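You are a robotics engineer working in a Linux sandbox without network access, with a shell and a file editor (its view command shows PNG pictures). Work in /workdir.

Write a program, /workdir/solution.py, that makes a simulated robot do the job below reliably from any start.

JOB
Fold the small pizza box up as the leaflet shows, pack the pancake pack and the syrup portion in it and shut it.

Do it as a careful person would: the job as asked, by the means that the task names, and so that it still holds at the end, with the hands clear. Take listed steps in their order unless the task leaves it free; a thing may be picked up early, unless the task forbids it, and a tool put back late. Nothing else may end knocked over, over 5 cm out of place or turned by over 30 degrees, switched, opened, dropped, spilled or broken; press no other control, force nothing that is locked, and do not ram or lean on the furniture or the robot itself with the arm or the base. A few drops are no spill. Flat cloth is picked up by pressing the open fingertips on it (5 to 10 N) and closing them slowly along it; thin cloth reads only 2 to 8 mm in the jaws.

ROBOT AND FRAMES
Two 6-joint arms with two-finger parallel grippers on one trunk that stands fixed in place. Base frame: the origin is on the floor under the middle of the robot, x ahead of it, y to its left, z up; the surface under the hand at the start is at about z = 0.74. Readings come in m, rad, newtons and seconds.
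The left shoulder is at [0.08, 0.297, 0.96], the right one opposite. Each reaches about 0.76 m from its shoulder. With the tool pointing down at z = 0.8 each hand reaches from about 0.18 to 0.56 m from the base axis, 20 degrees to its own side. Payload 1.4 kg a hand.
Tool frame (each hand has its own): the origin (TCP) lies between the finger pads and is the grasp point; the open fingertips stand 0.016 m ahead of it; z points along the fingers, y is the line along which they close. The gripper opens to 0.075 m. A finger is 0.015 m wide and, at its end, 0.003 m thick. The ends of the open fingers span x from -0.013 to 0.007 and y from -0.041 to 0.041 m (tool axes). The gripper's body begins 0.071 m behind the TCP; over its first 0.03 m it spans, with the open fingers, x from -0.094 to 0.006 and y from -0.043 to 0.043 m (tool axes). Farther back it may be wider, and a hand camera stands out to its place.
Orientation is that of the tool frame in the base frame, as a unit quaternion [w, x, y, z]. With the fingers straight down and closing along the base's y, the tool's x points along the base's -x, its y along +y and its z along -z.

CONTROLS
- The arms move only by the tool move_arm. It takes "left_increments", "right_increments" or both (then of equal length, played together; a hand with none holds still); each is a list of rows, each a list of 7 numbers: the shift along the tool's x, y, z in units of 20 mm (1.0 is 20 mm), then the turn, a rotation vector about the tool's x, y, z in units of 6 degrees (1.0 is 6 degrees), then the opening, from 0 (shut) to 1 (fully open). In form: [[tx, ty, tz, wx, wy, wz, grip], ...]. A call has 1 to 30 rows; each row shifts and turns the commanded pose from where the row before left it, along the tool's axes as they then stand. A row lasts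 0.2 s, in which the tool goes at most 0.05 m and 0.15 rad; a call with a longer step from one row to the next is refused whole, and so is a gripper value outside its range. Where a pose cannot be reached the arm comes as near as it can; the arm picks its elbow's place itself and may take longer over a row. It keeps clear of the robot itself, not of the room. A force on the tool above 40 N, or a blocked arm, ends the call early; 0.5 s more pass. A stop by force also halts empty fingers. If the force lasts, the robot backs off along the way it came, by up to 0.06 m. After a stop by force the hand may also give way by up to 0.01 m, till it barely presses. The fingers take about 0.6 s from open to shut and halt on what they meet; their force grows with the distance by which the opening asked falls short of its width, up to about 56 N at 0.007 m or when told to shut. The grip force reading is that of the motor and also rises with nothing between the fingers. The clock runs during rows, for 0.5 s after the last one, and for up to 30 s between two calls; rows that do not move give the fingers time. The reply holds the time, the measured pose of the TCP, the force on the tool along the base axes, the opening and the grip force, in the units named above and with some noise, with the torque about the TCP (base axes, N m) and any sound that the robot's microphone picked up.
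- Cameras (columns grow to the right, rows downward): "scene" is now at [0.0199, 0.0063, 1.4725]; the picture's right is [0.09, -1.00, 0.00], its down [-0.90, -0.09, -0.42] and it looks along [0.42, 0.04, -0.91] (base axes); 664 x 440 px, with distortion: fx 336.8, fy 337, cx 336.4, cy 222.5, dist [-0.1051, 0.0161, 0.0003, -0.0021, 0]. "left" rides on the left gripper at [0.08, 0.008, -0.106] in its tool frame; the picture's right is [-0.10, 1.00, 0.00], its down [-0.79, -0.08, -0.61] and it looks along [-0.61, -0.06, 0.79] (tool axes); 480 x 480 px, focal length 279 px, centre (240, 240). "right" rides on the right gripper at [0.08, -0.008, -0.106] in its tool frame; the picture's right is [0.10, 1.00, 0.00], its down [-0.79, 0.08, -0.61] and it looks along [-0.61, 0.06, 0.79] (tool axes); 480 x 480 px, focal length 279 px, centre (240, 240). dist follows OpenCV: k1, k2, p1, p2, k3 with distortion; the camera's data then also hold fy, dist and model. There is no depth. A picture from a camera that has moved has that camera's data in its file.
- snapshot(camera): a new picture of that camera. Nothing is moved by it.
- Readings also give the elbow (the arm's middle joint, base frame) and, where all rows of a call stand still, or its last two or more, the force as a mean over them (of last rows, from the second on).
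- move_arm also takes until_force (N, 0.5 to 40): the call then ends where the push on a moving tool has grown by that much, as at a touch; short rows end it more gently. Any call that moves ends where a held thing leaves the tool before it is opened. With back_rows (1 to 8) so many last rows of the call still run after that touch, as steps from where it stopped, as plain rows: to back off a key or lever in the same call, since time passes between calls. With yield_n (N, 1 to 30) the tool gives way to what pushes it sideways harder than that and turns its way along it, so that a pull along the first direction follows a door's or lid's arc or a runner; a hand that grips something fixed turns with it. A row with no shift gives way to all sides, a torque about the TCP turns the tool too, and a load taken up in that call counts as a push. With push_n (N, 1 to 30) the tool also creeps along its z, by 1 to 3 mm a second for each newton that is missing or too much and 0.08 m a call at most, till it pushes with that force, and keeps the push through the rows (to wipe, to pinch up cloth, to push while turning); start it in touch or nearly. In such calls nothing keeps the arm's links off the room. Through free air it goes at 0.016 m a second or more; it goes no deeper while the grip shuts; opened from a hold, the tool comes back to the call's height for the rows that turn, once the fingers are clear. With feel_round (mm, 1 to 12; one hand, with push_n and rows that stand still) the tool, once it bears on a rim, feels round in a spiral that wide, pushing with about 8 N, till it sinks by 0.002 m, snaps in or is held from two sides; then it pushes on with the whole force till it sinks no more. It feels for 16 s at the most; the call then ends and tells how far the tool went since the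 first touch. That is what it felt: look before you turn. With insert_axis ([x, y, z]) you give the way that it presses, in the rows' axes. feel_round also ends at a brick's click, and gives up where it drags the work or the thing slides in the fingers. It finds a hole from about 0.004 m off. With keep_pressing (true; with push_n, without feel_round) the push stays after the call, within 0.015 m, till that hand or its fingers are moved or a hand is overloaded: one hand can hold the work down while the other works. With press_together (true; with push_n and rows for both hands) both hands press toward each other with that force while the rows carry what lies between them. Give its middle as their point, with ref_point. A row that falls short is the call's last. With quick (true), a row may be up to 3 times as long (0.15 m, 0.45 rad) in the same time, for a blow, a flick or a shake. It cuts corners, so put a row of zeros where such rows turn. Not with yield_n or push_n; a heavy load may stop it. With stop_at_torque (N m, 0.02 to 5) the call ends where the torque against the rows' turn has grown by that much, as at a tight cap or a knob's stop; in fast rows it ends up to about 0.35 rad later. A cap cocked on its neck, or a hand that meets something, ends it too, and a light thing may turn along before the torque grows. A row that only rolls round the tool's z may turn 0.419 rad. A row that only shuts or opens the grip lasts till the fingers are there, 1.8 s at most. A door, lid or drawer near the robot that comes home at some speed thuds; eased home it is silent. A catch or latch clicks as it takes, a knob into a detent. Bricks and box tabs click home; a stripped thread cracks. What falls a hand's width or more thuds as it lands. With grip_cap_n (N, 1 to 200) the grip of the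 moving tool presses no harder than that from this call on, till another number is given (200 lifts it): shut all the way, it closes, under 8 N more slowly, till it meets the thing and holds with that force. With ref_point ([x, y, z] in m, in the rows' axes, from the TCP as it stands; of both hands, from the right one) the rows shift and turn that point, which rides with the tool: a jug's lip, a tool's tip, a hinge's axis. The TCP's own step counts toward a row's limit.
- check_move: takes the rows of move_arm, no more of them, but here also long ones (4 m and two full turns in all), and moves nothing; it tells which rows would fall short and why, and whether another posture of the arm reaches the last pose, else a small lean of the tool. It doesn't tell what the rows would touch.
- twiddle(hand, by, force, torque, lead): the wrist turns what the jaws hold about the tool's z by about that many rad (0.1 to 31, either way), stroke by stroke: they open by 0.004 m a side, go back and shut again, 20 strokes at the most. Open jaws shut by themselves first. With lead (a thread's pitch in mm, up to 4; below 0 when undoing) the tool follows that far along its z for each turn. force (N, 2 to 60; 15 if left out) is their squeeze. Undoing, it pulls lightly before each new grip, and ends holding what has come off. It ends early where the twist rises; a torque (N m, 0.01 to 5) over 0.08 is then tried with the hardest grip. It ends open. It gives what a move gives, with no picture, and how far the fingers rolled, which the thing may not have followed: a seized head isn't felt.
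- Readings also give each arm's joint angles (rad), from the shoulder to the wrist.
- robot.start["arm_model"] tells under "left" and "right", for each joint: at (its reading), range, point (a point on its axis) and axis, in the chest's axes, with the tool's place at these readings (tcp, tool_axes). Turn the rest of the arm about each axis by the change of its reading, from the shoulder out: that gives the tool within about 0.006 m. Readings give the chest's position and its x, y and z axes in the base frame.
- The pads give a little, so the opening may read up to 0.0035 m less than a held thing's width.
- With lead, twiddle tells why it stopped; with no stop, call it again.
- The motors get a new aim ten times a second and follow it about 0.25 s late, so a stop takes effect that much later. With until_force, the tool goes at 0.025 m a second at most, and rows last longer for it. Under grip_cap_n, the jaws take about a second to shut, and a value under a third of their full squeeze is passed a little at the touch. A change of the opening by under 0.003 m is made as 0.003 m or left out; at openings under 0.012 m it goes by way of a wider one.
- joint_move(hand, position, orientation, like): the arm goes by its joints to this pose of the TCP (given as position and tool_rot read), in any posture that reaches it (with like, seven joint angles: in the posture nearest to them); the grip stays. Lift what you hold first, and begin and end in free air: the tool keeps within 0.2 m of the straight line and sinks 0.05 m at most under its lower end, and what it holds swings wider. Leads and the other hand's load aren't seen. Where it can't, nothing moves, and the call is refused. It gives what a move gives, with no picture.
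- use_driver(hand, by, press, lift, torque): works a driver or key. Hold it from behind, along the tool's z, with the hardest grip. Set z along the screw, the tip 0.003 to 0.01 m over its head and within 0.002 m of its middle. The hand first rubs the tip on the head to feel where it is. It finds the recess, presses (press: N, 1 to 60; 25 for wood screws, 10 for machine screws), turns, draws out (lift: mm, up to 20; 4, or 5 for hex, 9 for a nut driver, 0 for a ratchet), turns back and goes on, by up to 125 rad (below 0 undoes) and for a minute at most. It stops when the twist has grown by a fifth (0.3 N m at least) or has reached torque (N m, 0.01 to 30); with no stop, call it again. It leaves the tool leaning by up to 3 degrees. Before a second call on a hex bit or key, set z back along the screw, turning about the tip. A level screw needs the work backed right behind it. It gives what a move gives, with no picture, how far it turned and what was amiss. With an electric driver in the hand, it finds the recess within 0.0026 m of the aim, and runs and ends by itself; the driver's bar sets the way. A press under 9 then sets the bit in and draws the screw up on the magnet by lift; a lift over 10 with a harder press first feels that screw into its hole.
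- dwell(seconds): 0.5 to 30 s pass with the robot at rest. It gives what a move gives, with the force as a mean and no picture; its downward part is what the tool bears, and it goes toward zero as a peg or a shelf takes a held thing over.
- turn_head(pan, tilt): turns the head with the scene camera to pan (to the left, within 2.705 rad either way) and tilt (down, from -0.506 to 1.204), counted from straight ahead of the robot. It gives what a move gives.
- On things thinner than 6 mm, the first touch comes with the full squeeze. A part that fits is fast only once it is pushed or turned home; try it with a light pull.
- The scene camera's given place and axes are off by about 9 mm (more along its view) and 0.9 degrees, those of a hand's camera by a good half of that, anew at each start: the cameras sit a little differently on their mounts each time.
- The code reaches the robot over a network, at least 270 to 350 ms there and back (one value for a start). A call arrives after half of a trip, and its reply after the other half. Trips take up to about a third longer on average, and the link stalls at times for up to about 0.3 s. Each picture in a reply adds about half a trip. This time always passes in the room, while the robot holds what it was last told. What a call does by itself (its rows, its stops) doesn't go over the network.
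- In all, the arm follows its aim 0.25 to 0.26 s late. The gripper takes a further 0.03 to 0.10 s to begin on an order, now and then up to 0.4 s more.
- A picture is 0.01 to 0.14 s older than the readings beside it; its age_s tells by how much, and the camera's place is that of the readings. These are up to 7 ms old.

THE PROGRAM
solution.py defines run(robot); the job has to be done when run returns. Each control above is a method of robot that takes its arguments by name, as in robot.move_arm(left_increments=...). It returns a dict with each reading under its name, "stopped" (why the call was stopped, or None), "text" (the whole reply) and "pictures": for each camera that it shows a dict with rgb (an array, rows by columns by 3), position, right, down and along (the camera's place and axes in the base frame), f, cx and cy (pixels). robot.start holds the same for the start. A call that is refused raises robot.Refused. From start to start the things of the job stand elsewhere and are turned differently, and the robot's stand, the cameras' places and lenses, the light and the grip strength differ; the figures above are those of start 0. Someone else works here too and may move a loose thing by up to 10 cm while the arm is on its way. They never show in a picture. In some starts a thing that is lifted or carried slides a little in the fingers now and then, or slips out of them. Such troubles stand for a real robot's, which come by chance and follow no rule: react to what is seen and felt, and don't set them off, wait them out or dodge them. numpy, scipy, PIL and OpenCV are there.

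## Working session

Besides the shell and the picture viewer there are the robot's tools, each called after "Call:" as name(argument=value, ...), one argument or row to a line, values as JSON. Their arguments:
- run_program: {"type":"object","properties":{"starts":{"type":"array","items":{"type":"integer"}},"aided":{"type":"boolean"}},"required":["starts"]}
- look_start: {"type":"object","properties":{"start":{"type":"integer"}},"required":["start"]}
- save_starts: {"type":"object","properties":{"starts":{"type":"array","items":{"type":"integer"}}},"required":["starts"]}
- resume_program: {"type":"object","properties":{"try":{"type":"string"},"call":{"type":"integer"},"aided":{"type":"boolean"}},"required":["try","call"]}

Start 0 reads:
time_s: 0.0
left_position: [0.2966, 0.2617, 1.0271]
left_tool_rot: [0.0, 0.0, 1.0, 0.001]
left_ft_force: [0.8, 0.2, -0.2]
left_moment: [-0.01, 0.01, -0.01]
left_grip_width: 0.075
left_finger_force: 0.0
left_joint angles: [0.138, 0.056, 0.0, 1.581, 1.506, 1.573, 0.138]
left_elbow: [0.0941, 0.2952, 1.224]
right_position: [0.3841, -0.4325, 0.9473]
right_tool_rot: [0.002, 0.001, 1.0, -0.005]
right_ft_force: [-0.5, 0.5, -0.3]
right_moment: [-0.03, 0.01, -0.02]
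right_grip_width: 0.075
right_finger_force: 0.0
right_joint angles: [-0.34, 0.463, 0.0, 1.382, 1.29, 1.58, -0.34]
right_elbow: [0.19, -0.3458, 1.1959]
chest position: [0.0, -0.0001, 0.96]
chest axes: [[1.0, -0.0004, 0.0], [0.0004, 1.0, 0.0], [0.0, 0.0, 1.0]]
head pan, tilt: [0.096, 1.134]
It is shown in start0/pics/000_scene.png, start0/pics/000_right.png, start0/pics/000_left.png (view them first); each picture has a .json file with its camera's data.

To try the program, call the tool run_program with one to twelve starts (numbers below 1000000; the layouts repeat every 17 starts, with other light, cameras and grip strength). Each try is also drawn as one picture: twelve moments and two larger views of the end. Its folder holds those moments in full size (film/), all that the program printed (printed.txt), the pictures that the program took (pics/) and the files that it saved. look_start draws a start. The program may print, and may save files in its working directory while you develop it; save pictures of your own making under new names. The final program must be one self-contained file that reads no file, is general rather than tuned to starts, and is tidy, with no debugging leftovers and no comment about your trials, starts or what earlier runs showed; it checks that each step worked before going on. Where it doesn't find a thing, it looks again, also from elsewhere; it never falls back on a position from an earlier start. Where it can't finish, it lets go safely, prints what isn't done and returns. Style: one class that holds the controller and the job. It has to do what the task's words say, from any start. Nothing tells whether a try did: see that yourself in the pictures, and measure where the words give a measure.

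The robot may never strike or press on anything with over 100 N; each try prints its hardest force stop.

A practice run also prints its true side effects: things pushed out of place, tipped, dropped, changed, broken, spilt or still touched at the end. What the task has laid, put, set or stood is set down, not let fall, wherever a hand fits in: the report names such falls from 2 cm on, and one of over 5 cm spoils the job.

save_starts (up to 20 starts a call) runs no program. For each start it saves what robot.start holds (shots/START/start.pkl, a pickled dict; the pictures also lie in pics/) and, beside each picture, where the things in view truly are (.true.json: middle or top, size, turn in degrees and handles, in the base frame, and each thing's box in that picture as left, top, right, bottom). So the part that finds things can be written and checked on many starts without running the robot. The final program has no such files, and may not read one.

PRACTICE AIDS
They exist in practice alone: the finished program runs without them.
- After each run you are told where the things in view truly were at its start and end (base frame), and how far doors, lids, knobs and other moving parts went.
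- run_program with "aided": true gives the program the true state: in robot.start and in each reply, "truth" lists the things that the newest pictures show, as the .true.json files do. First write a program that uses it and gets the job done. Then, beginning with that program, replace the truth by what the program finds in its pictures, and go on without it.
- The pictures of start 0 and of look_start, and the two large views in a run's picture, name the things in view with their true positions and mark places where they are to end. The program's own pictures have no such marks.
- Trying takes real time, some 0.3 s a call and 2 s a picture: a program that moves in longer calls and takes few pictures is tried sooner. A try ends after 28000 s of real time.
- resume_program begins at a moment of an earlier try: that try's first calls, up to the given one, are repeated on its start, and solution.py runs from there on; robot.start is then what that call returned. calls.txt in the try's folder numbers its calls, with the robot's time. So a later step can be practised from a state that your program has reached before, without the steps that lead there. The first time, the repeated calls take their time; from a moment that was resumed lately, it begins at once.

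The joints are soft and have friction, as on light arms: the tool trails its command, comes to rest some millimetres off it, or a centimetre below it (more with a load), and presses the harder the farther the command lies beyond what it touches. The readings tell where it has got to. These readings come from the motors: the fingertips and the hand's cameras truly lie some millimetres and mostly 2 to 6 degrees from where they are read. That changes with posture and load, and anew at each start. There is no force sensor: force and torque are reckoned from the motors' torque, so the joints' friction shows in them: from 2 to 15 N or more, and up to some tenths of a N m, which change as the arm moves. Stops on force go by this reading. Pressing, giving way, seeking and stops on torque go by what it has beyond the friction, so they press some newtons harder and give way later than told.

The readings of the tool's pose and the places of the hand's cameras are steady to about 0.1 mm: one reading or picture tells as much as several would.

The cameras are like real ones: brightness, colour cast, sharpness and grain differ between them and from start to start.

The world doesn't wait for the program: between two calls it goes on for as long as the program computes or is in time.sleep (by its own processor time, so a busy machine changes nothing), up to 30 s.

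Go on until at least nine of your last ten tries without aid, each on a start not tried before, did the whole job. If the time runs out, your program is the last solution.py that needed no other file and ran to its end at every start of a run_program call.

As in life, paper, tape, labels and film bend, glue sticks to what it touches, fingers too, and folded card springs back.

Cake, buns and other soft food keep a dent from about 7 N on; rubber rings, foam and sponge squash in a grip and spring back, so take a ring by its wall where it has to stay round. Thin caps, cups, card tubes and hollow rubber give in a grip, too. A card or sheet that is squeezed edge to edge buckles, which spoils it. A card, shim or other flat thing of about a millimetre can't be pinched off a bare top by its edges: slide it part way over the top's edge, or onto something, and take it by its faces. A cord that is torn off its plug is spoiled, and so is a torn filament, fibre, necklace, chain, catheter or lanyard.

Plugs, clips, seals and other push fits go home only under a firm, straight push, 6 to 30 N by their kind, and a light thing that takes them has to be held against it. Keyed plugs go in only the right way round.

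```bash
cd /workdir; ls -laR . | head -50; cat start0/pics/*.json; nproc; free -g; python3 --version
```

```text
.:
total 16
drwxr-xr-x  4 agent agent 4096 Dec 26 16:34 .
drwxr-xr-x 22 root  root  4096 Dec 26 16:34 ..
drwxr-xr-x  2 agent agent 4096 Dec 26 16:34 pics
drwxr-xr-x  3 agent agent 4096 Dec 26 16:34 start0

./pics:
total 8
drwxr-xr-x 2 agent agent 4096 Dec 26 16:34 .
drwxr-xr-x 4 agent agent 4096 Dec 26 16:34 ..

./start0:
total 12
drwxr-xr-x 3 agent agent 4096 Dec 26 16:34 .
drwxr-xr-x 4 agent agent 4096 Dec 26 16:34 ..
drwxr-xr-x 2 agent agent 4096 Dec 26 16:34 pics

./start0/pics:
total 928
drwxr-xr-x 2 agent agent   4096 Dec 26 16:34 .
drwxr-xr-x 3 agent agent   4096 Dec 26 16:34 ..
-rw-r--r-- 1 agent agent    198 Jan  1  1970 000_left.json
-rw-r--r-- 1 agent agent 311473 Jan  1  1970 000_left.png
-rw-r--r-- 1 agent agent    199 Jan  1  1970 000_right.json
-rw-r--r-- 1 agent agent 247460 Jan  1  1970 000_right.png
-rw-r--r-- 1 agent agent    273 Jan  1  1970 000_scene.json
-rw-r--r-- 1 agent agent 364214 Jan  1  1970 000_scene.png
{"position": [0.2165, 0.268, 1.1346], "right": [0.0972, 0.9952, 0.0028], "down": [0.7864, -0.0785, 0.6127], "along": [0.6099, -0.0573, -0.7903], "f": 279.0, "cx": 240.0, "cy": 240.0, "age_s": 0.029}{"position": [0.3047, -0.4406, 1.0532], "right": [-0.0958, 0.9954, -0.0109], "down": [0.7837, 0.0822, 0.6156], "along": [0.6137, 0.0505, -0.788], "f": 279.0, "cx": 240.0, "cy": 240.0, "age_s": 0.048}{"position": [0.0199, 0.0063, 1.4725], "right": [0.0947, -0.9955, 0.0], "down": [-0.902, -0.0858, -0.4231], "along": [0.4212, 0.04, -0.9061], "f": 336.8, "cx": 336.4, "cy": 222.5, "fy": 337.0, "dist": [-0.1051, 0.0161, 0.0003, -0.0021, 0], "model": "radial", "age_s": 0.02}2
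               total        used        free      shared  buff/cache   available
Mem:               3           0           3           0           0           3
Swap:              0           0           0
Python 3.13.15
```

View /workdir/start0/pics/000_scene.png

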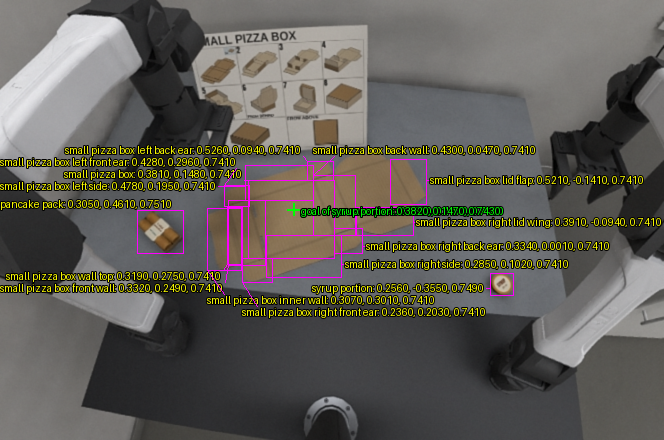

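View /workdir/start0/pics/000_right.png

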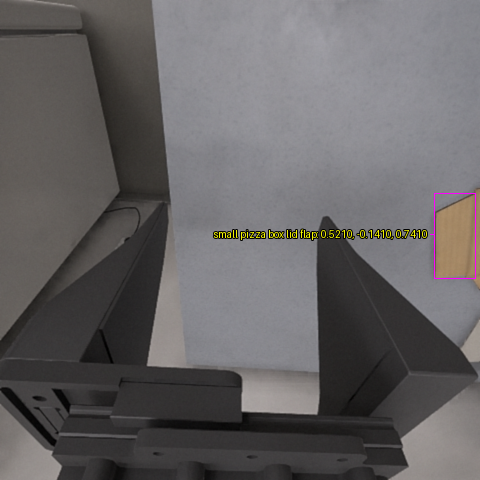

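View /workdir/start0/pics/000_left.png

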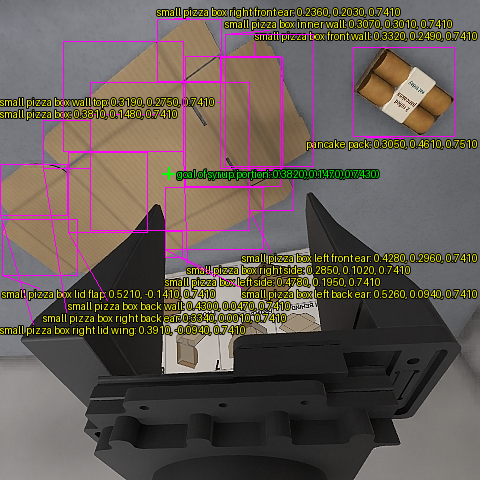

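Call:
save_starts(
  starts=[0,1,2,3,4,5,6,7,8,9,10,11,12,13,14,15,16],
)

```text
shots/0: start.pkl, pics/000_scene.true.json, pics/000_right.true.json, pics/000_left.true.json
shots/1: start.pkl, pics/000_scene.true.json, pics/000_right.true.json, pics/000_left.true.json
shots/2: start.pkl, pics/000_scene.true.json, pics/000_right.true.json, pics/000_left.true.json
shots/3: start.pkl, pics/000_scene.true.json, pics/000_right.true.json, pics/000_left.true.json
shots/4: start.pkl, pics/000_scene.true.json, pics/000_right.true.json, pics/000_left.true.json
shots/5: start.pkl, pics/000_scene.true.json, pics/000_right.true.json, pics/000_left.true.json
shots/6: start.pkl, pics/000_scene.true.json, pics/000_right.true.json, pics/000_left.true.json
shots/7: start.pkl, pics/000_scene.true.json, pics/000_right.true.json, pics/000_left.true.json
shots/8: start.pkl, pics/000_scene.true.json, pics/000_right.true.json, pics/000_left.true.json
shots/9: start.pkl, pics/000_scene.true.json, pics/000_right.true.json, pics/000_left.true.json
shots/10: start.pkl, pics/000_scene.true.json, pics/000_right.true.json, pics/000_left.true.json
shots/11: start.pkl, pics/000_scene.true.json, pics/000_right.true.json, pics/000_left.true.json
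shots/12: start.pkl, pics/000_scene.true.json, pics/000_right.true.json, pics/000_left.true.json
shots/13: start.pkl, pics/000_scene.true.json, pics/000_right.true.json, pics/000_left.true.json
shots/14: start.pkl, pics/000_scene.true.json, pics/000_right.true.json, pics/000_left.true.json
shots/15: start.pkl, pics/000_scene.true.json, pics/000_right.true.json, pics/000_left.true.json
shots/16: start.pkl, pics/000_scene.true.json, pics/000_right.true.json, pics/000_left.true.json
```

```bash
cd /workdir; ls shots/0/pics; cat shots/0/pics/000_scene.true.json; python3 -c "
import pickle
d=pickle.load(open('shots/0/start.pkl','rb'))
for k,v in d.items():
    if k=='pictures':
        for c,p in v.items(): print(c,{a:(b if a!='rgb' else b.shape) for a,b in p.items()})
    else: print(k,':',v)
"; pip list 2>/dev/null
```

```text
000_left.json
000_left.png
000_left.true.json
000_right.json
000_right.png
000_right.true.json
000_scene.json
000_scene.png
000_scene.true.json
{"time_s": 0.0, "things": [{"name": "small pizza box", "centre": [0.381, 0.148, 0.741], "size": [0.163, 0.173, 0.003], "yaw": -154.0, "tilt": 0, "foot_top_z": [0.74, 0.743], "box": [248, 180, 334, 258]}, {"name": "pancake pack", "centre": [0.305, 0.461, 0.751], "size": [0.115, 0.052, 0.022], "yaw": -123.0, "tilt": 0, "foot_top_z": [0.74, 0.762], "box": [137, 210, 183, 253]}, {"name": "small pizza box inside", "top": [0.382, 0.147, 0.743], "size": [0.136, 0.136], "yaw": -154.0}, {"name": "syrup portion", "centre": [0.256, -0.355, 0.749], "size": [0.048, 0.048, 0.018], "yaw": -49.0, "tilt": 0, "foot_top_z": [0.74, 0.758], "box": [490, 273, 513, 295]}, {"name": "small pizza box wall top", "centre": [0.319, 0.275, 0.741], "moves": "turns", "axis": [0.9, 0.44, 0.0], "pivot": [0.321, 0.272, 0.741], "now": -0.0, "shut_open":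 [90.0, 0.0], "box": [227, 207, 242, 264]}, {"name": "small pizza box front wall", "centre": [0.332, 0.249, 0.741], "moves": "turns", "axis": [0.9, 0.44, 0.0], "pivot": [0.343, 0.226, 0.741], "now": -0.0, "shut_open": [90.0, 0.0], "box": [228, 200, 265, 265]}, {"name": "small pizza box inner wall", "centre": [0.307, 0.301, 0.741], "handles": [[0.3, 0.316, 0.741]], "moves": "turns", "axis": [0.9, 0.44, 0.0], "pivot": [0.318, 0.278, 0.741], "now": -0.0, "shut_open": [90.0, 0.0], "box": [207, 208, 241, 270]}, {"name": "small pizza box right front ear", "centre": [0.236, 0.203, 0.741], "handles": [[0.23, 0.225, 0.741]], "moves": "turns", "axis": [0.9, 0.44, 0.0], "pivot": [0.248, 0.176, 0.741], "now": -0.0, "shut_open": [90.0, 0.0], "box": [242, 258, 272, 282]}, {"name": "small pizza box left front ear", "centre": [0.428, 0.296, 0.741], "handles": [[0.409, 0.312, 0.741]], "moves": "turns", "axis": [0.9, 0.44, 0.0], "pivot": [0.442, 0.27, 0.741], "now": -0.0, "shut_open": [90.0, 0.0], "box": [224, 185, 249, 206]}, {"name": "small pizza box right side", "centre": [0.285, 0.102, 0.741], "moves": "turns", "axis": [-0.44, 0.9, 0.0], "pivot": [0.308, 0.113, 0.741], "now": -0.0, "shut_open": [90.0, 0.0], "box": [266, 235, 341, 277]}, {"name": "small pizza box left side", "centre": [0.478, 0.195, 0.741], "moves": "turns", "axis": [0.44, -0.9, 0.0], "pivot": [0.454, 0.184, 0.741], "now": -0.0, "shut_open": [90.0, 0.0], "box": [245, 165, 313, 200]}, {"name": "small pizza box lid flap", "centre": [0.521, -0.141, 0.741], "handles": [[0.527, -0.154, 0.741]], "moves": "turns", "axis": [-0.9, -0.44, 0.0], "pivot": [0.512, -0.122, 0.741], "now": 0.0, "shut_open": [90.0, 0.0], "box": [390, 159, 426, 204]}, {"name": "small pizza box back wall", "centre": [0.43, 0.047, 0.741], "moves": "turns",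 "axis": [-0.9, -0.44, 0.0], "pivot": [0.419, 0.07, 0.741], "now": -0.0, "shut_open": [90.0, 0.0], "box": [313, 175, 355, 235]}, {"name": "small pizza box right back ear", "centre": [0.334, 0.001, 0.741], "handles": [[0.347, -0.017, 0.741]], "moves": "turns", "axis": [-0.9, -0.44, 0.0], "pivot": [0.32, 0.027, 0.741], "now": 0.0, "shut_open": [90.0, 0.0], "box": [334, 228, 362, 253]}, {"name": "small pizza box right lid wing", "centre": [0.391, -0.094, 0.741], "handles": [[0.383, -0.111, 0.741]], "moves": "turns", "axis": [-0.44, 0.9, 0.0], "pivot": [0.407, -0.083, 0.741], "now": 0.0, "shut_open": [90.0, 0.0], "box": [356, 207, 413, 235]}, {"name": "small pizza box left back ear", "centre": [0.526, 0.094, 0.741], "handles": [[0.526, 0.07, 0.741]], "moves": "turns", "axis": [-0.9, -0.44, 0.0], "pivot": [0.514, 0.121, 0.741], "now": 0.0, "shut_open": [90.0, 0.0], "box": [307, 161, 333, 180]}]}stopped : None
text : time_s: 0.0
left_position: [0.2966, 0.2617, 1.0271]
left_tool_rot: [0.0, 0.0, 1.0, 0.001]
left_ft_force: [0.8, 0.2, -0.2]
left_moment: [-0.01, 0.01, -0.01]
left_grip_width: 0.075
left_finger_force: 0.0
left_joint angles: [0.138, 0.056, 0.0, 1.581, 1.506, 1.573, 0.138]
left_elbow: [0.0941, 0.2952, 1.224]
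right_position: [0.3841, -0.4325, 0.9473]
right_tool_rot: [0.002, 0.001, 1.0, -0.005]
right_ft_force: [-0.5, 0.5, -0.3]
right_moment: [-0.03, 0.01, -0.02]
right_grip_width: 0.075
right_finger_force: 0.0
right_joint angles: [-0.34, 0.463, 0.0, 1.382, 1.29, 1.58, -0.34]
right_elbow: [0.19, -0.3458, 1.1959]
chest position: [0.0, -0.0001, 0.96]
chest axes: [[1.0, -0.0004, 0.0], [0.0004, 1.0, 0.0], [0.0, 0.0, 1.0]]
head pan, tilt: [0.096, 1.134]
time_s : 0.0
left_position : [0.2966, 0.2617, 1.0271]
left_tool_rot : [0.0, 0.0, 1.0, 0.001]
left_ft_force : [0.8, 0.2, -0.2]
left_moment : [-0.01, 0.01, -0.01]
left_grip_width : 0.075
left_finger_force : 0.0
left_joint angles : [0.138, 0.056, 0.0, 1.581, 1.506, 1.573, 0.138]
left_elbow : [0.0941, 0.2952, 1.224]
right_position : [0.3841, -0.4325, 0.9473]
right_tool_rot : [0.002, 0.001, 1.0, -0.005]
right_ft_force : [-0.5, 0.5, -0.3]
right_moment : [-0.03, 0.01, -0.02]
right_grip_width : 0.075
right_finger_force : 0.0
right_joint angles : [-0.34, 0.463, 0.0, 1.382, 1.29, 1.58, -0.34]
right_elbow : [0.19, -0.3458, 1.1959]
chest position : [0.0, -0.0001, 0.96]
chest axes : [[1.0, -0.0004, 0.0], [0.0004, 1.0, 0.0], [0.0, 0.0, 1.0]]
head pan, tilt : [0.096, 1.134]
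scene {'position': array([0.0199, 0.0063, 1.4725]), 'right': array([ 0.0947, -0.9955,  0.    ]), 'down': array([-0.902 , -0.0858, -0.4231]), 'along': array([ 0.4212,  0.04  , -0.9061]), 'f': 336.8, 'cx': 336.4, 'cy': 222.5, 'fy': 337.0, 'dist': array([-0.1051,  0.0161,  0.0003, -0.0021,  0.    ]), 'model': 'radial', 'age_s': 0.02, 'rgb': (440, 664, 3)}
right {'position': array([ 0.3047, -0.4406,  1.0532]), 'right': array([-0.0958,  0.9954, -0.0109]), 'down': array([0.7837, 0.0822, 0.6156]), 'along': array([ 0.6137,  0.0505, -0.788 ]), 'f': 279.0, 'cx': 240.0, 'cy': 240.0, 'age_s': 0.048, 'rgb': (480, 480, 3)}
left {'position': array([0.2165, 0.268 , 1.1346]), 'right': array([0.0972, 0.9952, 0.0028]), 'down': array([ 0.7864, -0.0785,  0.6127]), 'along': array([ 0.6099, -0.0573, -0.7903]), 'f': 279.0, 'cx': 240.0, 'cy': 240.0, 'age_s': 0.029, 'rgb': (480, 480, 3)}
arm_model : {'left': {'at': [0.13701, 0.05568, 0.0, 1.58092, 1.50552, 1.57307, 0.13736], 'range': [[-2.58309, 3.01942], [-1.53589, 2.05949], [0.0, 0.0], [0.03491, 3.05433], [-1.53589, 1.53589], [0.03491, 3.10669], [-2.05949, 2.05949]], 'point': [[0.06, 0.3, -0.0409], [0.0798, 0.2972, 0.0], [0.0798, 0.2972, 0.0], [0.0943, 0.2952, 0.2636], [0.3404, 0.2613, 0.3074], [0.3795, 0.2559, 0.2334], [0.3404, 0.2614, 0.1981]], 'axis': [[0.0, 0.0, -1.0], [0.1366, 0.9906, 0.0], [0.0, 0.0, 0.0], [0.1366, 0.9906, 0.0], [0.1366, 0.9906, 0.0], [0.9906, -0.1366, -0.0005], [0.0002, -0.0023, 1.0]], 'slides': [False, False, False, False, False, False, False], 'tcp': [0.2964, 0.2617, 0.0671], 'tool_axes': [[-1.0, -0.0003, 0.0002], [-0.0003, 1.0, 0.0023], [-0.0002, 0.0023, -1.0]]}, 'right': {'at': [-0.34121, 0.46181, 0.0, 1.38213, 1.28997, 1.5797, -0.33964], 'range': [[-2.58309, 3.01942], [-1.53589, 2.05949], [0.0, 0.0], [0.03491, 3.05433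], [-1.53589, 1.53589], [0.03491, 3.10669], [-2.05949, 2.05949]], 'point': [[0.06, -0.3, -0.0409], [0.0789, -0.3067, 0.0], [0.0789, -0.3067, 0.0], [0.1897, -0.346, 0.2364], [0.4273, -0.4304, 0.2281], [0.465, -0.4438, 0.1544], [0.4279, -0.431, 0.1188]], 'axis': [[0.0, 0.0, 1.0], [0.3346, 0.9424, 0.0], [0.0, 0.0, 0.0], [0.3346, 0.9424, 0.0], [0.3346, 0.9424, 0.0], [-0.9423, 0.3346, -0.0077], [0.0043, -0.011, -0.9999]], 'slides': [False, False, False, False, False, False, False], 'tcp': [0.3845, -0.4323, -0.0124], 'tool_axes': [[-1.0, 0.0016, -0.0043], [0.0016, 0.9999, -0.011], [0.0043, -0.011, -0.9999]]}}
```

```bash
cd /workdir; mkdir -p tmp; python3 -c "
from PIL import Image
ims=[Image.open(f'shots/{i}/pics/000_scene.png') for i in range(17)]
for part,(a,b) in enumerate([(0,9),(9,17)]):
    W=Image.new('RGB',(664*3,440*3))
    for k,i in enumerate(range(a,b)):
        W.paste(ims[i],((k%3)*664,(k//3)*440))
    W.save(f'tmp/all{part}.png')
ims[0].crop((180,10,400,160)).resize((1320,900),Image.LANCZOS).save('tmp/leaf.png')
"
```

```text
(no output)
```

View /workdir/tmp/all0.png

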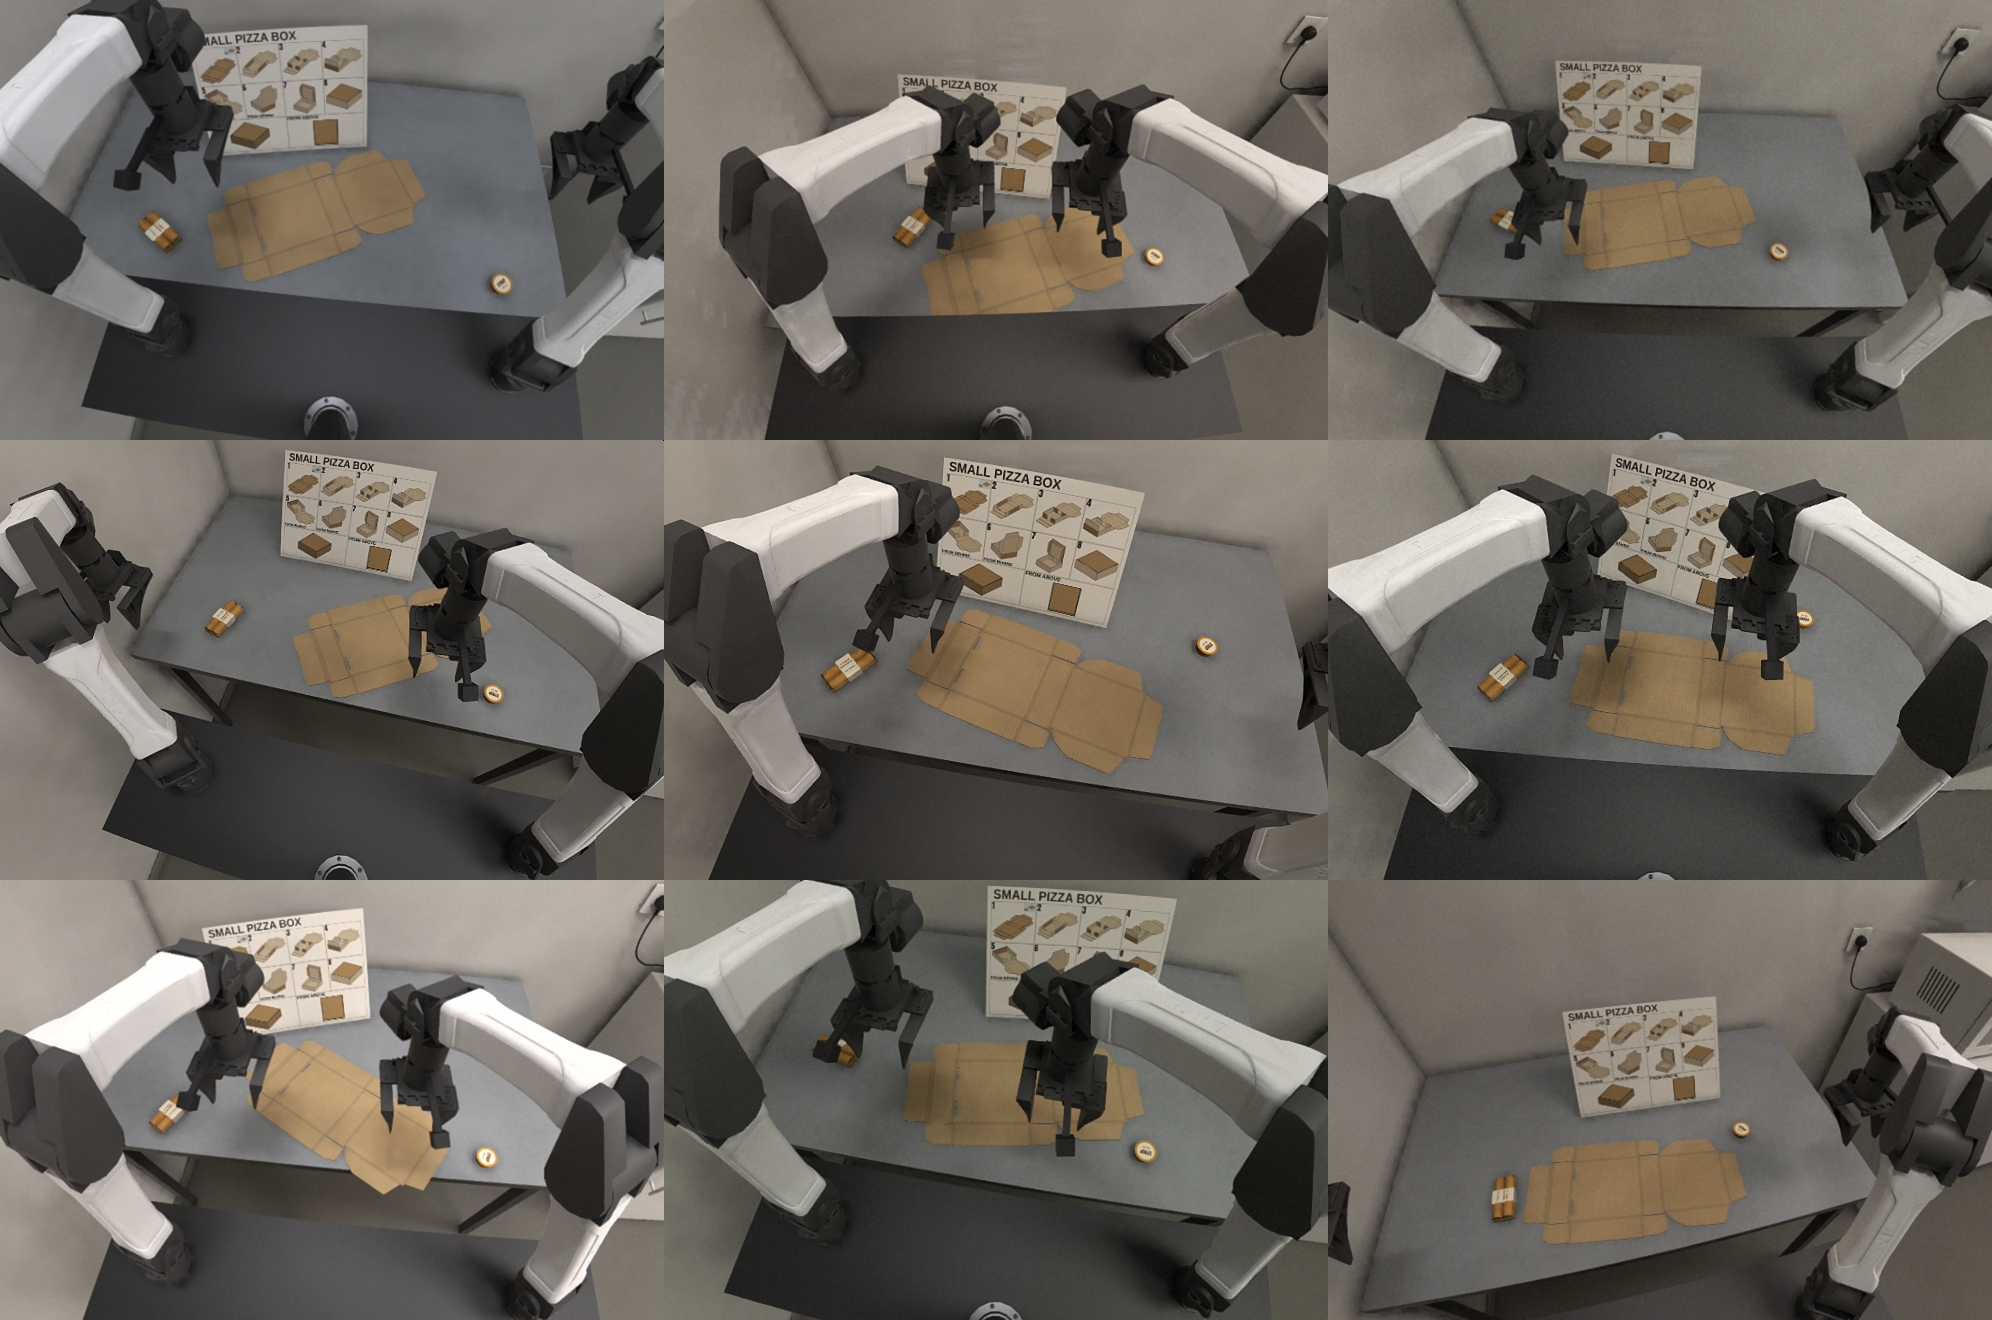

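View /workdir/tmp/all1.png

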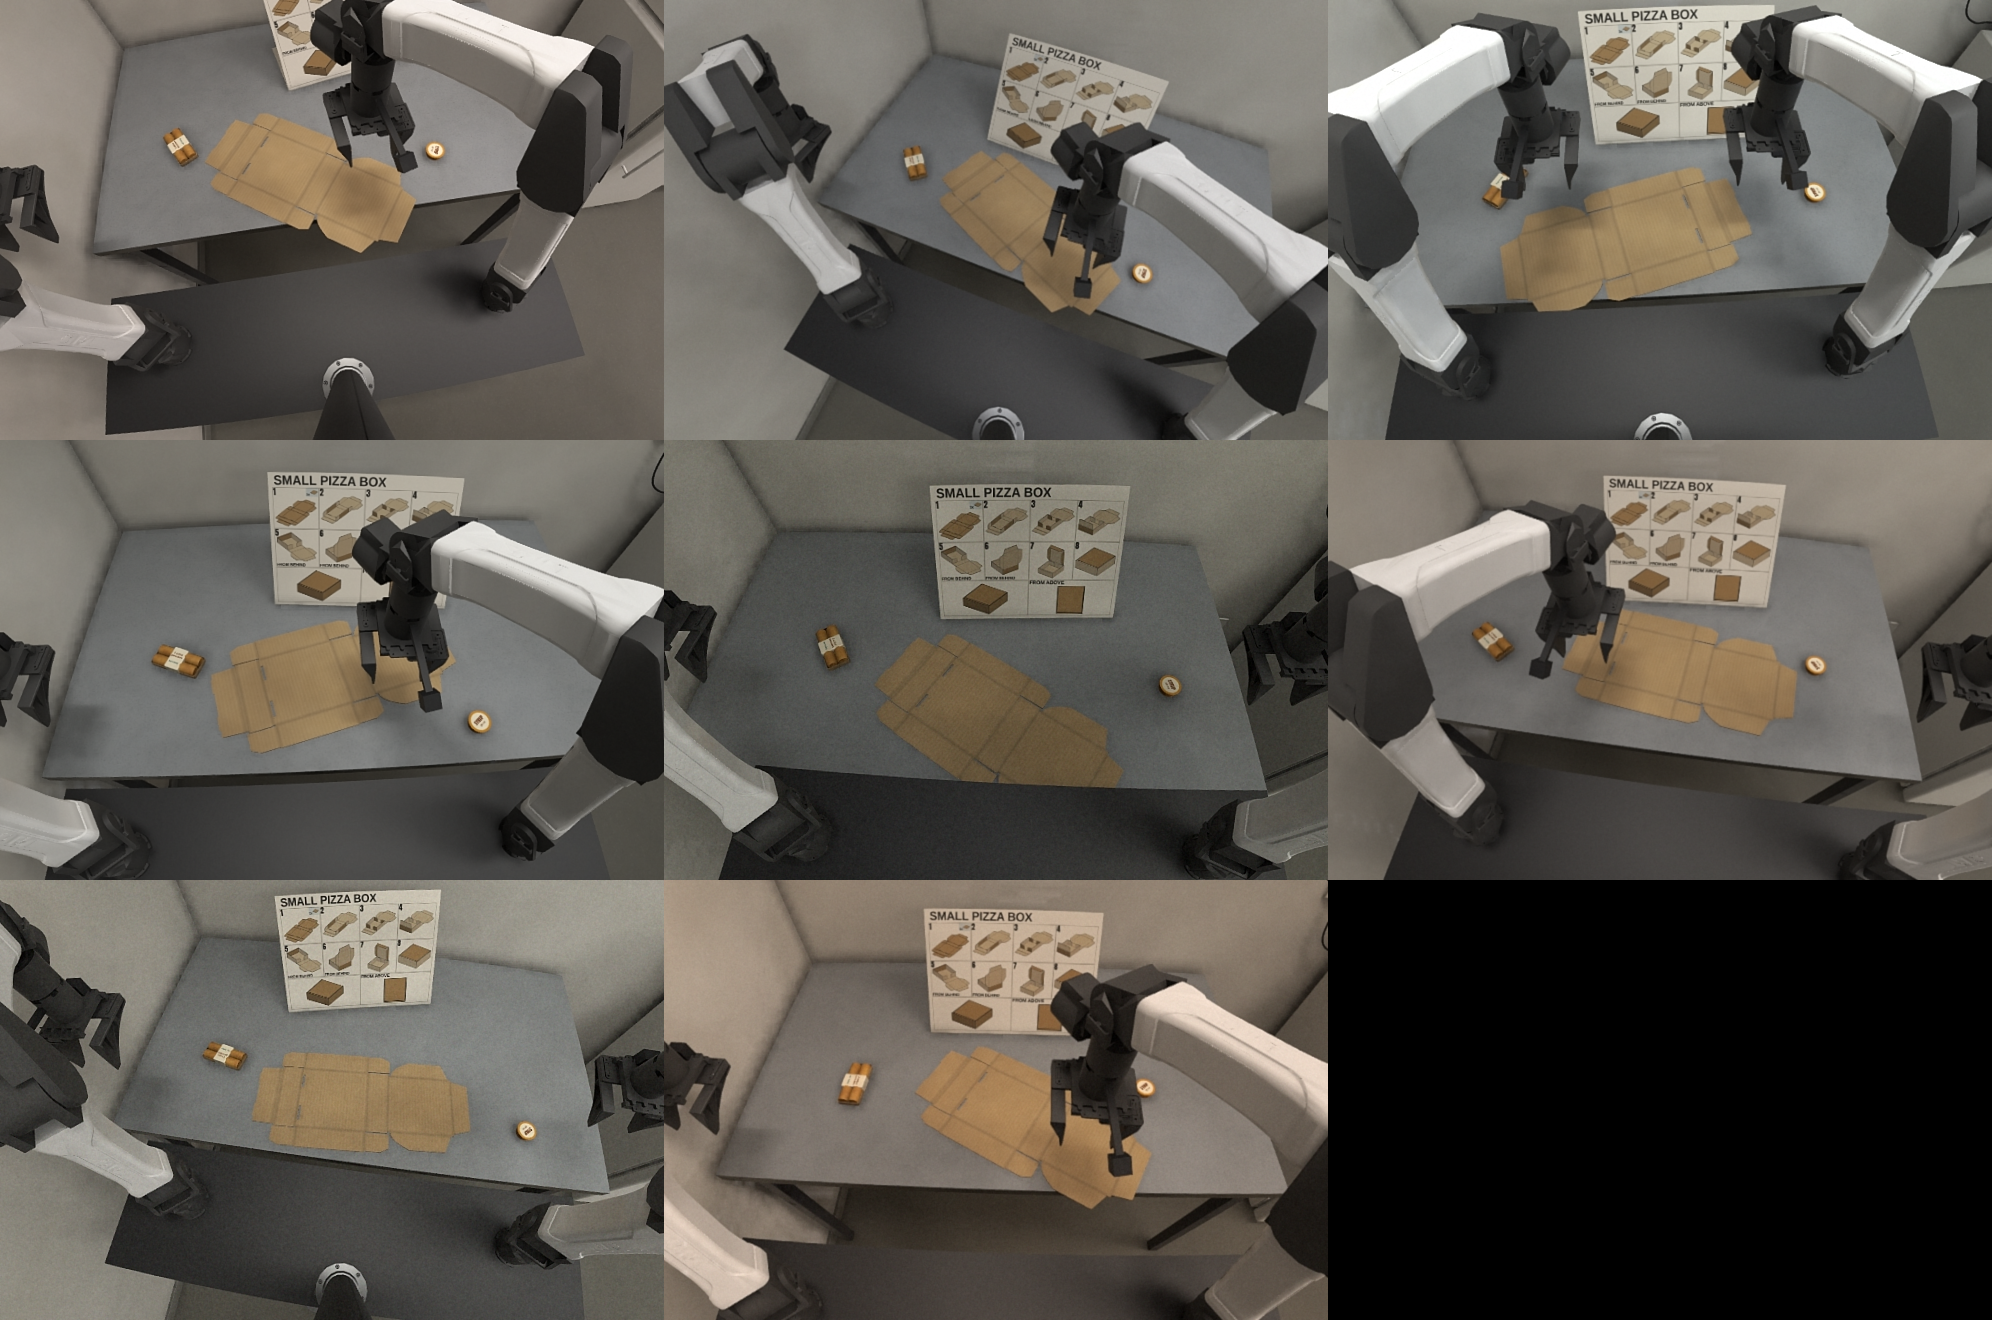

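View /workdir/tmp/leaf.png

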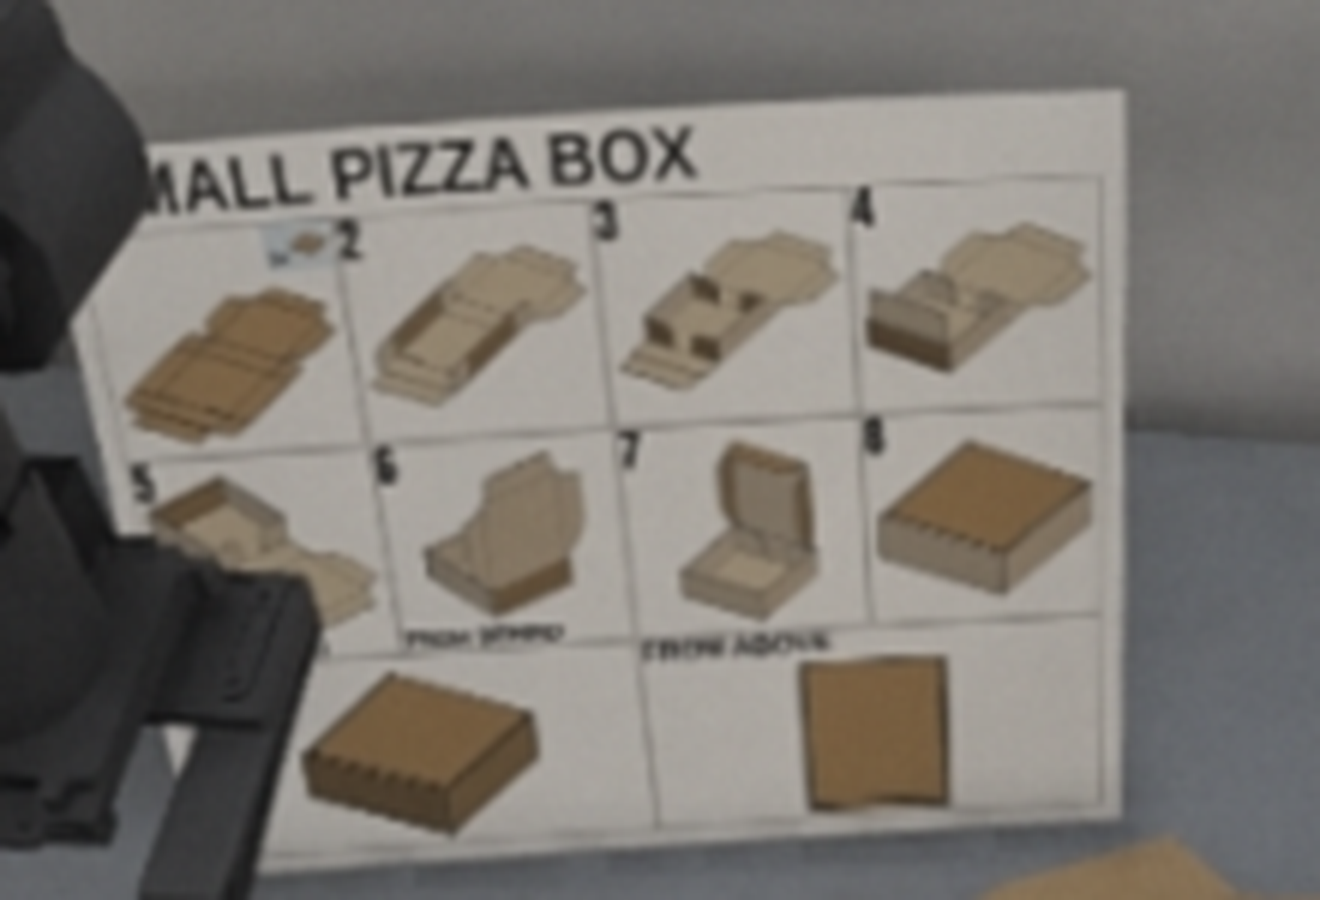

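```bash
cd /workdir; python3 -c "
import json,pickle,numpy as np
for i in range(17):
    th={}
    for c in ['scene','left','right']:
        for t in json.load(open(f'shots/{i}/pics/000_{c}.true.json'))['things']: th[t['name']]=t
    d=pickle.load(open(f'shots/{i}/start.pkl','rb'))
    b=th['small pizza box']
    print(i,b['centre'],b['size'],b['yaw'],'|',[ (th[n]['centre'],th[n]['size'],th[n]['yaw']) if n in th else None for n in ['pancake pack','syrup portion']], d['chest position'], d['pictures']['scene']['position'])
    print('    ',[n.replace('small pizza box','') for n in th if n not in ['small pizza box','pancake pack','syrup portion']])
"
python3 -c "
import json,numpy as np
acc={}
for i in range(17):
    th={}
    for c in ['scene','left','right']:
        for t in json.load(open(f'/workdir/shots/{i}/pics/000_{c}.true.json'))['things']: th[t['name']]=t
    b=th['small pizza box']; a=np.radians(b['yaw']); R=np.array([[np.cos(a),-np.sin(a),0],[np.sin(a),np.cos(a),0],[0,0,1]]); c=np.array(b['centre'])
    for n,t in th.items():
        if 'pivot' in t:
            acc.setdefault(n,[]).append(np.r_[R.T@(np.array(t['centre'])-c),R.T@(np.array(t['pivot'])-c),R.T@np.array(t['axis']), R.T@(np.array(t.get('handles',[c])[0])-c)])
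np.set_printoptions(precision=4,suppress=True,linewidth=200)
for n,v in acc.items(): print(n,len(v),'\n',np.mean(v,0),'\n',np.std(v,0))
"
```

```text
0 [0.381, 0.148, 0.741] [0.163, 0.173, 0.003] -154.0 | [([0.305, 0.461, 0.751], [0.115, 0.052, 0.022], -123.0), ([0.256, -0.355, 0.749], [0.048, 0.048, 0.018], -49.0)] [0.0, -0.0001, 0.96] [0.0199 0.0063 1.4725]
     [' inside', ' wall top', ' front wall', ' inner wall', ' right front ear', ' left front ear', ' right side', ' left side', ' lid flap', ' back wall', ' right back ear', ' right lid wing', ' left back ear']
1 [0.297, -0.009, 0.741] [0.163, 0.173, 0.003] -164.0 | [([0.425, 0.231, 0.751], [0.115, 0.052, 0.022], 146.0), ([0.314, -0.401, 0.749], [0.048, 0.048, 0.018], -133.0)] [-0.0001, -0.0001, 0.96] [ 0.0253 -0.0021  1.477 ]
     [' inside', ' front wall', ' left front ear', ' wall top', ' left side', ' inner wall', ' back wall', ' right back ear', ' lid', ' right lid wing', ' right side', ' left back ear', ' left lid wing']
2 [0.497, 0.111, 0.741] [0.163, 0.173, 0.003] -168.0 | [([0.481, 0.466, 0.751], [0.115, 0.052, 0.022], -114.0), ([0.405, -0.284, 0.749], [0.048, 0.048, 0.018], -136.0)] [-0.0001, 0.0001, 0.96] [0.0298 0.0032 1.4813]
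     [' inside', ' right front ear', ' wall top', ' inner wall', ' front wall', ' right side', ' left front ear', ' right back ear', ' left side', ' back wall', ' lid flap', ' right lid wing', ' left back ear']
3 [0.497, 0.045, 0.741] [0.163, 0.173, 0.003] -149.0 | [([0.475, 0.456, 0.751], [0.115, 0.052, 0.022], 162.0), ([0.409, -0.278, 0.749], [0.048, 0.048, 0.018], 78.0)] [-0.0, -0.0002, 0.96] [0.0242 0.0164 1.4776]
     [' inside', ' right side', ' right back ear', ' right front ear', ' right lid wing', ' back wall', ' front wall', ' wall top', ' lid', ' inner wall', ' left side', ' left back ear', ' left front ear']
4 [0.417, 0.071, 0.741] [0.163, 0.173, 0.003] 166.0 | [([0.368, 0.398, 0.751], [0.115, 0.052, 0.022], -38.0), ([0.554, -0.381, 0.749], [0.048, 0.048, 0.018], 137.0)] [0.0, -0.0, 0.96] [0.0254 0.0117 1.4779]
     [' inside', ' right front ear', ' front wall', ' wall top', ' right side', ' inner wall', ' left front ear', ' right back ear', ' lid flap', ' left side', ' back wall', ' left back ear', ' lid']
5 [0.366, 0.021, 0.741] [0.163, 0.173, 0.003] 175.0 | [([0.358, 0.383, 0.751], [0.115, 0.052, 0.022], 145.0), ([0.565, -0.322, 0.749], [0.048, 0.048, 0.018], 81.0)] [-0.0001, 0.0, 0.9602] [0.0248 0.0043 1.4765]
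     [' inside', ' right front ear', ' back wall', ' front wall', ' right back ear', ' wall top', ' inner wall', ' lid', ' right lid wing', ' right side', ' left back ear', ' left lid wing', ' left front ear']
6 [0.505, 0.11, 0.741] [0.163, 0.173, 0.003] 149.0 | [([0.412, 0.475, 0.751], [0.115, 0.052, 0.022], -28.0), ([0.363, -0.302, 0.749], [0.048, 0.048, 0.018], 160.0)] [0.0001, 0.0, 0.96] [0.0274 0.0081 1.4793]
     [' inside', ' right lid wing', ' lid', ' lid flap', ' left lid wing', ' right side', ' back wall', ' right back ear', ' right front ear', ' left back ear', ' front wall', ' wall top', ' inner wall']
7 [0.417, 0.09, 0.741] [0.163, 0.173, 0.003] -170.0 | [([0.457, 0.484, 0.751], [0.115, 0.052, 0.022], -104.0), ([0.323, -0.257, 0.749], [0.048, 0.048, 0.018], 85.0)] [0.0001, 0.0002, 0.9601] [0.0221 0.0104 1.4747]
     [' inside', ' right back ear', ' right side', ' right lid wing', ' right front ear', ' inner wall', ' wall top', ' back wall', ' front wall', ' lid', ' left front ear', ' left back ear', ' lid flap']
8 [0.444, 0.025, 0.741] [0.163, 0.173, 0.003] 173.0 | [([0.466, 0.273, 0.751], [0.115, 0.052, 0.022], 180.0), ([0.527, -0.366, 0.749], [0.048, 0.048, 0.018], -149.0)] [0.0, 0.0001, 0.9599] [ 0.0385 -0.0191  1.4944]
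     [' inside', ' lid flap', ' right lid wing', ' lid', ' right front ear', ' inner wall', ' left lid wing', ' wall top']
9 [0.468, 0.086, 0.741] [0.163, 0.173, 0.003] 145.0 | [([0.577, 0.355, 0.751], [0.115, 0.052, 0.022], 29.0), ([0.444, -0.308, 0.749], [0.048, 0.048, 0.018], 153.0)] [-0.0, -0.0002, 0.9599] [ 0.0137 -0.01    1.4683]
     [' inside', ' lid', ' right lid wing', ' lid flap', ' left lid wing', ' back wall', ' right back ear', ' left back ear', ' right side', ' left side', ' right front ear', ' front wall', ' left front ear']
10 [0.443, 0.169, 0.741] [0.163, 0.173, 0.003] 154.0 | [([0.477, 0.473, 0.751], [0.115, 0.052, 0.022], 40.0), ([0.381, -0.21, 0.749], [0.048, 0.048, 0.018], 176.0)] [0.0001, -0.0, 0.96] [0.0198 0.0259 1.4763]
     [' inside', ' right lid wing', ' lid', ' lid flap', ' right back ear', ' back wall', ' left lid wing', ' left back ear', ' right side', ' left side', ' right front ear', ' front wall', ' inner wall']
11 [0.362, -0.01, 0.741] [0.163, 0.173, 0.003] 14.0 | [([0.491, 0.346, 0.751], [0.115, 0.052, 0.022], 150.0), ([0.427, -0.378, 0.749], [0.048, 0.048, 0.018], 17.0)] [-0.0001, 0.0001, 0.9601] [ 0.0219 -0.0029  1.474 ]
     [' inside', ' inner wall', ' lid', ' wall top', ' right lid wing', ' left front ear', ' front wall', ' back wall', ' right back ear', ' left lid wing', ' lid flap', ' left back ear', ' right front ear']
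12 [0.409, 0.041, 0.741] [0.163, 0.173, 0.003] -165.0 | [([0.467, 0.325, 0.751], [0.115, 0.052, 0.022], -112.0), ([0.289, -0.322, 0.749], [0.048, 0.048, 0.018], -51.0)] [-0.0001, 0.0002, 0.96] [ 0.0262 -0.0039  1.4777]
     [' inside', ' right back ear', ' right lid wing', ' right side', ' back wall', ' lid', ' lid flap', ' right front ear', ' left back ear', ' left lid wing', ' front wall', ' left side', ' inner wall']
13 [0.348, 0.101, 0.741] [0.163, 0.173, 0.003] 149.0 | [([0.473, 0.426, 0.751], [0.115, 0.052, 0.022], -148.0), ([0.408, -0.344, 0.749], [0.048, 0.048, 0.018], -165.0)] [-0.0001, 0.0003, 0.96] [0.0271 0.0039 1.4785]
     [' inside', ' lid flap', ' left lid wing', ' right front ear', ' lid', ' inner wall', ' wall top', ' left back ear', ' front wall']
14 [0.474, 0.093, 0.741] [0.163, 0.173, 0.003] 173.0 | [([0.472, 0.487, 0.751], [0.115, 0.052, 0.022], -125.0), ([0.507, -0.298, 0.749], [0.048, 0.048, 0.018], 35.0)] [-0.0, 0.0001, 0.9601] [0.028  0.0091 1.48  ]
     [' inside', ' right front ear', ' right side', ' front wall', ' wall top', ' inner wall', ' right back ear', ' back wall', ' left front ear', ' lid flap', ' left side', ' right lid wing', ' left back ear']
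15 [0.366, 0.077, 0.741] [0.163, 0.173, 0.003] -177.0 | [([0.451, 0.386, 0.751], [0.115, 0.052, 0.022], 76.0), ([0.339, -0.407, 0.749], [0.048, 0.048, 0.018], 131.0)] [-0.0002, -0.0001, 0.9601] [0.0205 0.0087 1.4732]
     [' inside', ' lid flap', ' right lid wing', ' inner wall', ' wall top', ' lid', ' right front ear', ' front wall', ' left lid wing']
16 [0.512, 0.012, 0.741] [0.163, 0.173, 0.003] 151.0 | [([0.557, 0.365, 0.751], [0.115, 0.052, 0.022], 176.0), ([0.565, -0.329, 0.749], [0.048, 0.048, 0.018], -49.0)] [-0.0001, -0.0001, 0.9601] [0.03   0.0019 1.4815]
     [' inside', ' right lid wing', ' right back ear', ' lid', ' back wall', ' lid flap', ' left lid wing', ' right side', ' left back ear', ' left side', ' right front ear', ' front wall', ' wall top']
small pizza box wall top 14 
 [ 0.     -0.1409  0.     -0.     -0.1374  0.     -1.0016 -0.0002  0.      0.      0.      0.    ] 
 [0.0007 0.0003 0.     0.0007 0.0004 0.     0.0022 0.0058 0.     0.     0.     0.    ]
small pizza box front wall 16 
 [ 0.0002 -0.1123  0.      0.0002 -0.0865  0.     -1.0015 -0.0015  0.      0.      0.      0.    ] 
 [0.0007 0.0003 0.     0.0005 0.0003 0.     0.0024 0.0053 0.     0.     0.     0.    ]
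small pizza box inner wall 15 
 [ 0.0001 -0.1695  0.      0.0003 -0.1444  0.     -1.0014 -0.0003  0.      0.0001 -0.1866  0.    ] 
 [0.0009 0.0004 0.     0.0008 0.0003 0.     0.0025 0.0057 0.     0.0011 0.0004 0.    ]
small pizza box right front ear 16 
 [ 0.1071 -0.1123  0.      0.1079 -0.0832  0.     -1.0014 -0.0007  0.      0.103  -0.1351  0.    ] 
 [0.0007 0.0006 0.     0.0007 0.0005 0.     0.0025 0.0057 0.     0.0008 0.0005 0.    ]
small pizza box left front ear 10 
 [-0.107  -0.1125  0.     -0.1078 -0.083   0.     -1.0013  0.0002  0.     -0.0968 -0.1351  0.    ] 
 [0.0005 0.0004 0.     0.0005 0.0004 0.     0.0023 0.0052 0.     0.0006 0.0004 0.    ]
small pizza box right side 13 
 [ 0.1072  0.      0.      0.0816  0.0001  0.      0.0008 -1.0012  0.      0.      0.      0.    ] 
 [0.0004 0.0005 0.     0.0005 0.0004 0.     0.0051 0.0025 0.     0.     0.     0.    ]
small pizza box left side 10 
 [-0.107   0.0001  0.     -0.0812  0.0001  0.     -0.0012  1.0007  0.      0.      0.      0.    ] 
 [0.0004 0.0006 0.     0.0004 0.0006 0.     0.0053 0.0024 0.     0.     0.     0.    ]
small pizza box lid flap 14 
 [0.0002 0.3216 0.     0.0001 0.3007 0.     1.001  0.0007 0.     0.0001 0.3356 0.    ] 
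 [0.0013 0.0003 0.     0.0013 0.0004 0.     0.0024 0.006  0.     0.0015 0.0003 0.    ]
small pizza box back wall 14 
 [0.0001 0.1124 0.     0.0001 0.0866 0.     1.0012 0.0013 0.     0.     0.     0.    ] 
 [0.0005 0.0004 0.     0.0005 0.0002 0.     0.0024 0.0053 0.     0.     0.     0.    ]
small pizza box right back ear 14 
 [0.1069 0.1117 0.     0.1078 0.0832 0.     1.0012 0.0013 0.     0.1027 0.1337 0.    ] 
 [0.0004 0.0006 0.     0.0006 0.0005 0.     0.0024 0.0053 0.     0.0006 0.0005 0.    ]
small pizza box right lid wing 15 
 [ 0.0967  0.2228  0.      0.0771  0.2195  0.      0.0011 -1.0012  0.      0.1119  0.2347  0.    ] 
 [0.0009 0.0006 0.     0.0007 0.0004 0.     0.0059 0.0024 0.     0.0008 0.0007 0.    ]
small pizza box left back ear 15 
 [-0.1069  0.1121  0.     -0.1075  0.0831  0.      1.0015  0.0011  0.     -0.0967  0.1339  0.    ] 
 [0.0006 0.0004 0.     0.0004 0.0005 0.     0.0025 0.0052 0.     0.0005 0.0005 0.    ]
small pizza box lid 14 
 [-0.0002  0.2193  0.     -0.0001  0.1376  0.      1.0016  0.0022  0.      0.      0.      0.    ] 
 [0.0008 0.0005 0.     0.0006 0.0004 0.     0.0026 0.005  0.     0.     0.     0.    ]
small pizza box left lid wing 11 
 [-0.0971  0.2226  0.     -0.0774  0.2193  0.     -0.0028  1.0012  0.     -0.1124  0.2343  0.    ] 
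 [0.0008 0.0005 0.     0.0007 0.0004 0.     0.0052 0.0024 0.     0.0008 0.0006 0.    ]
```

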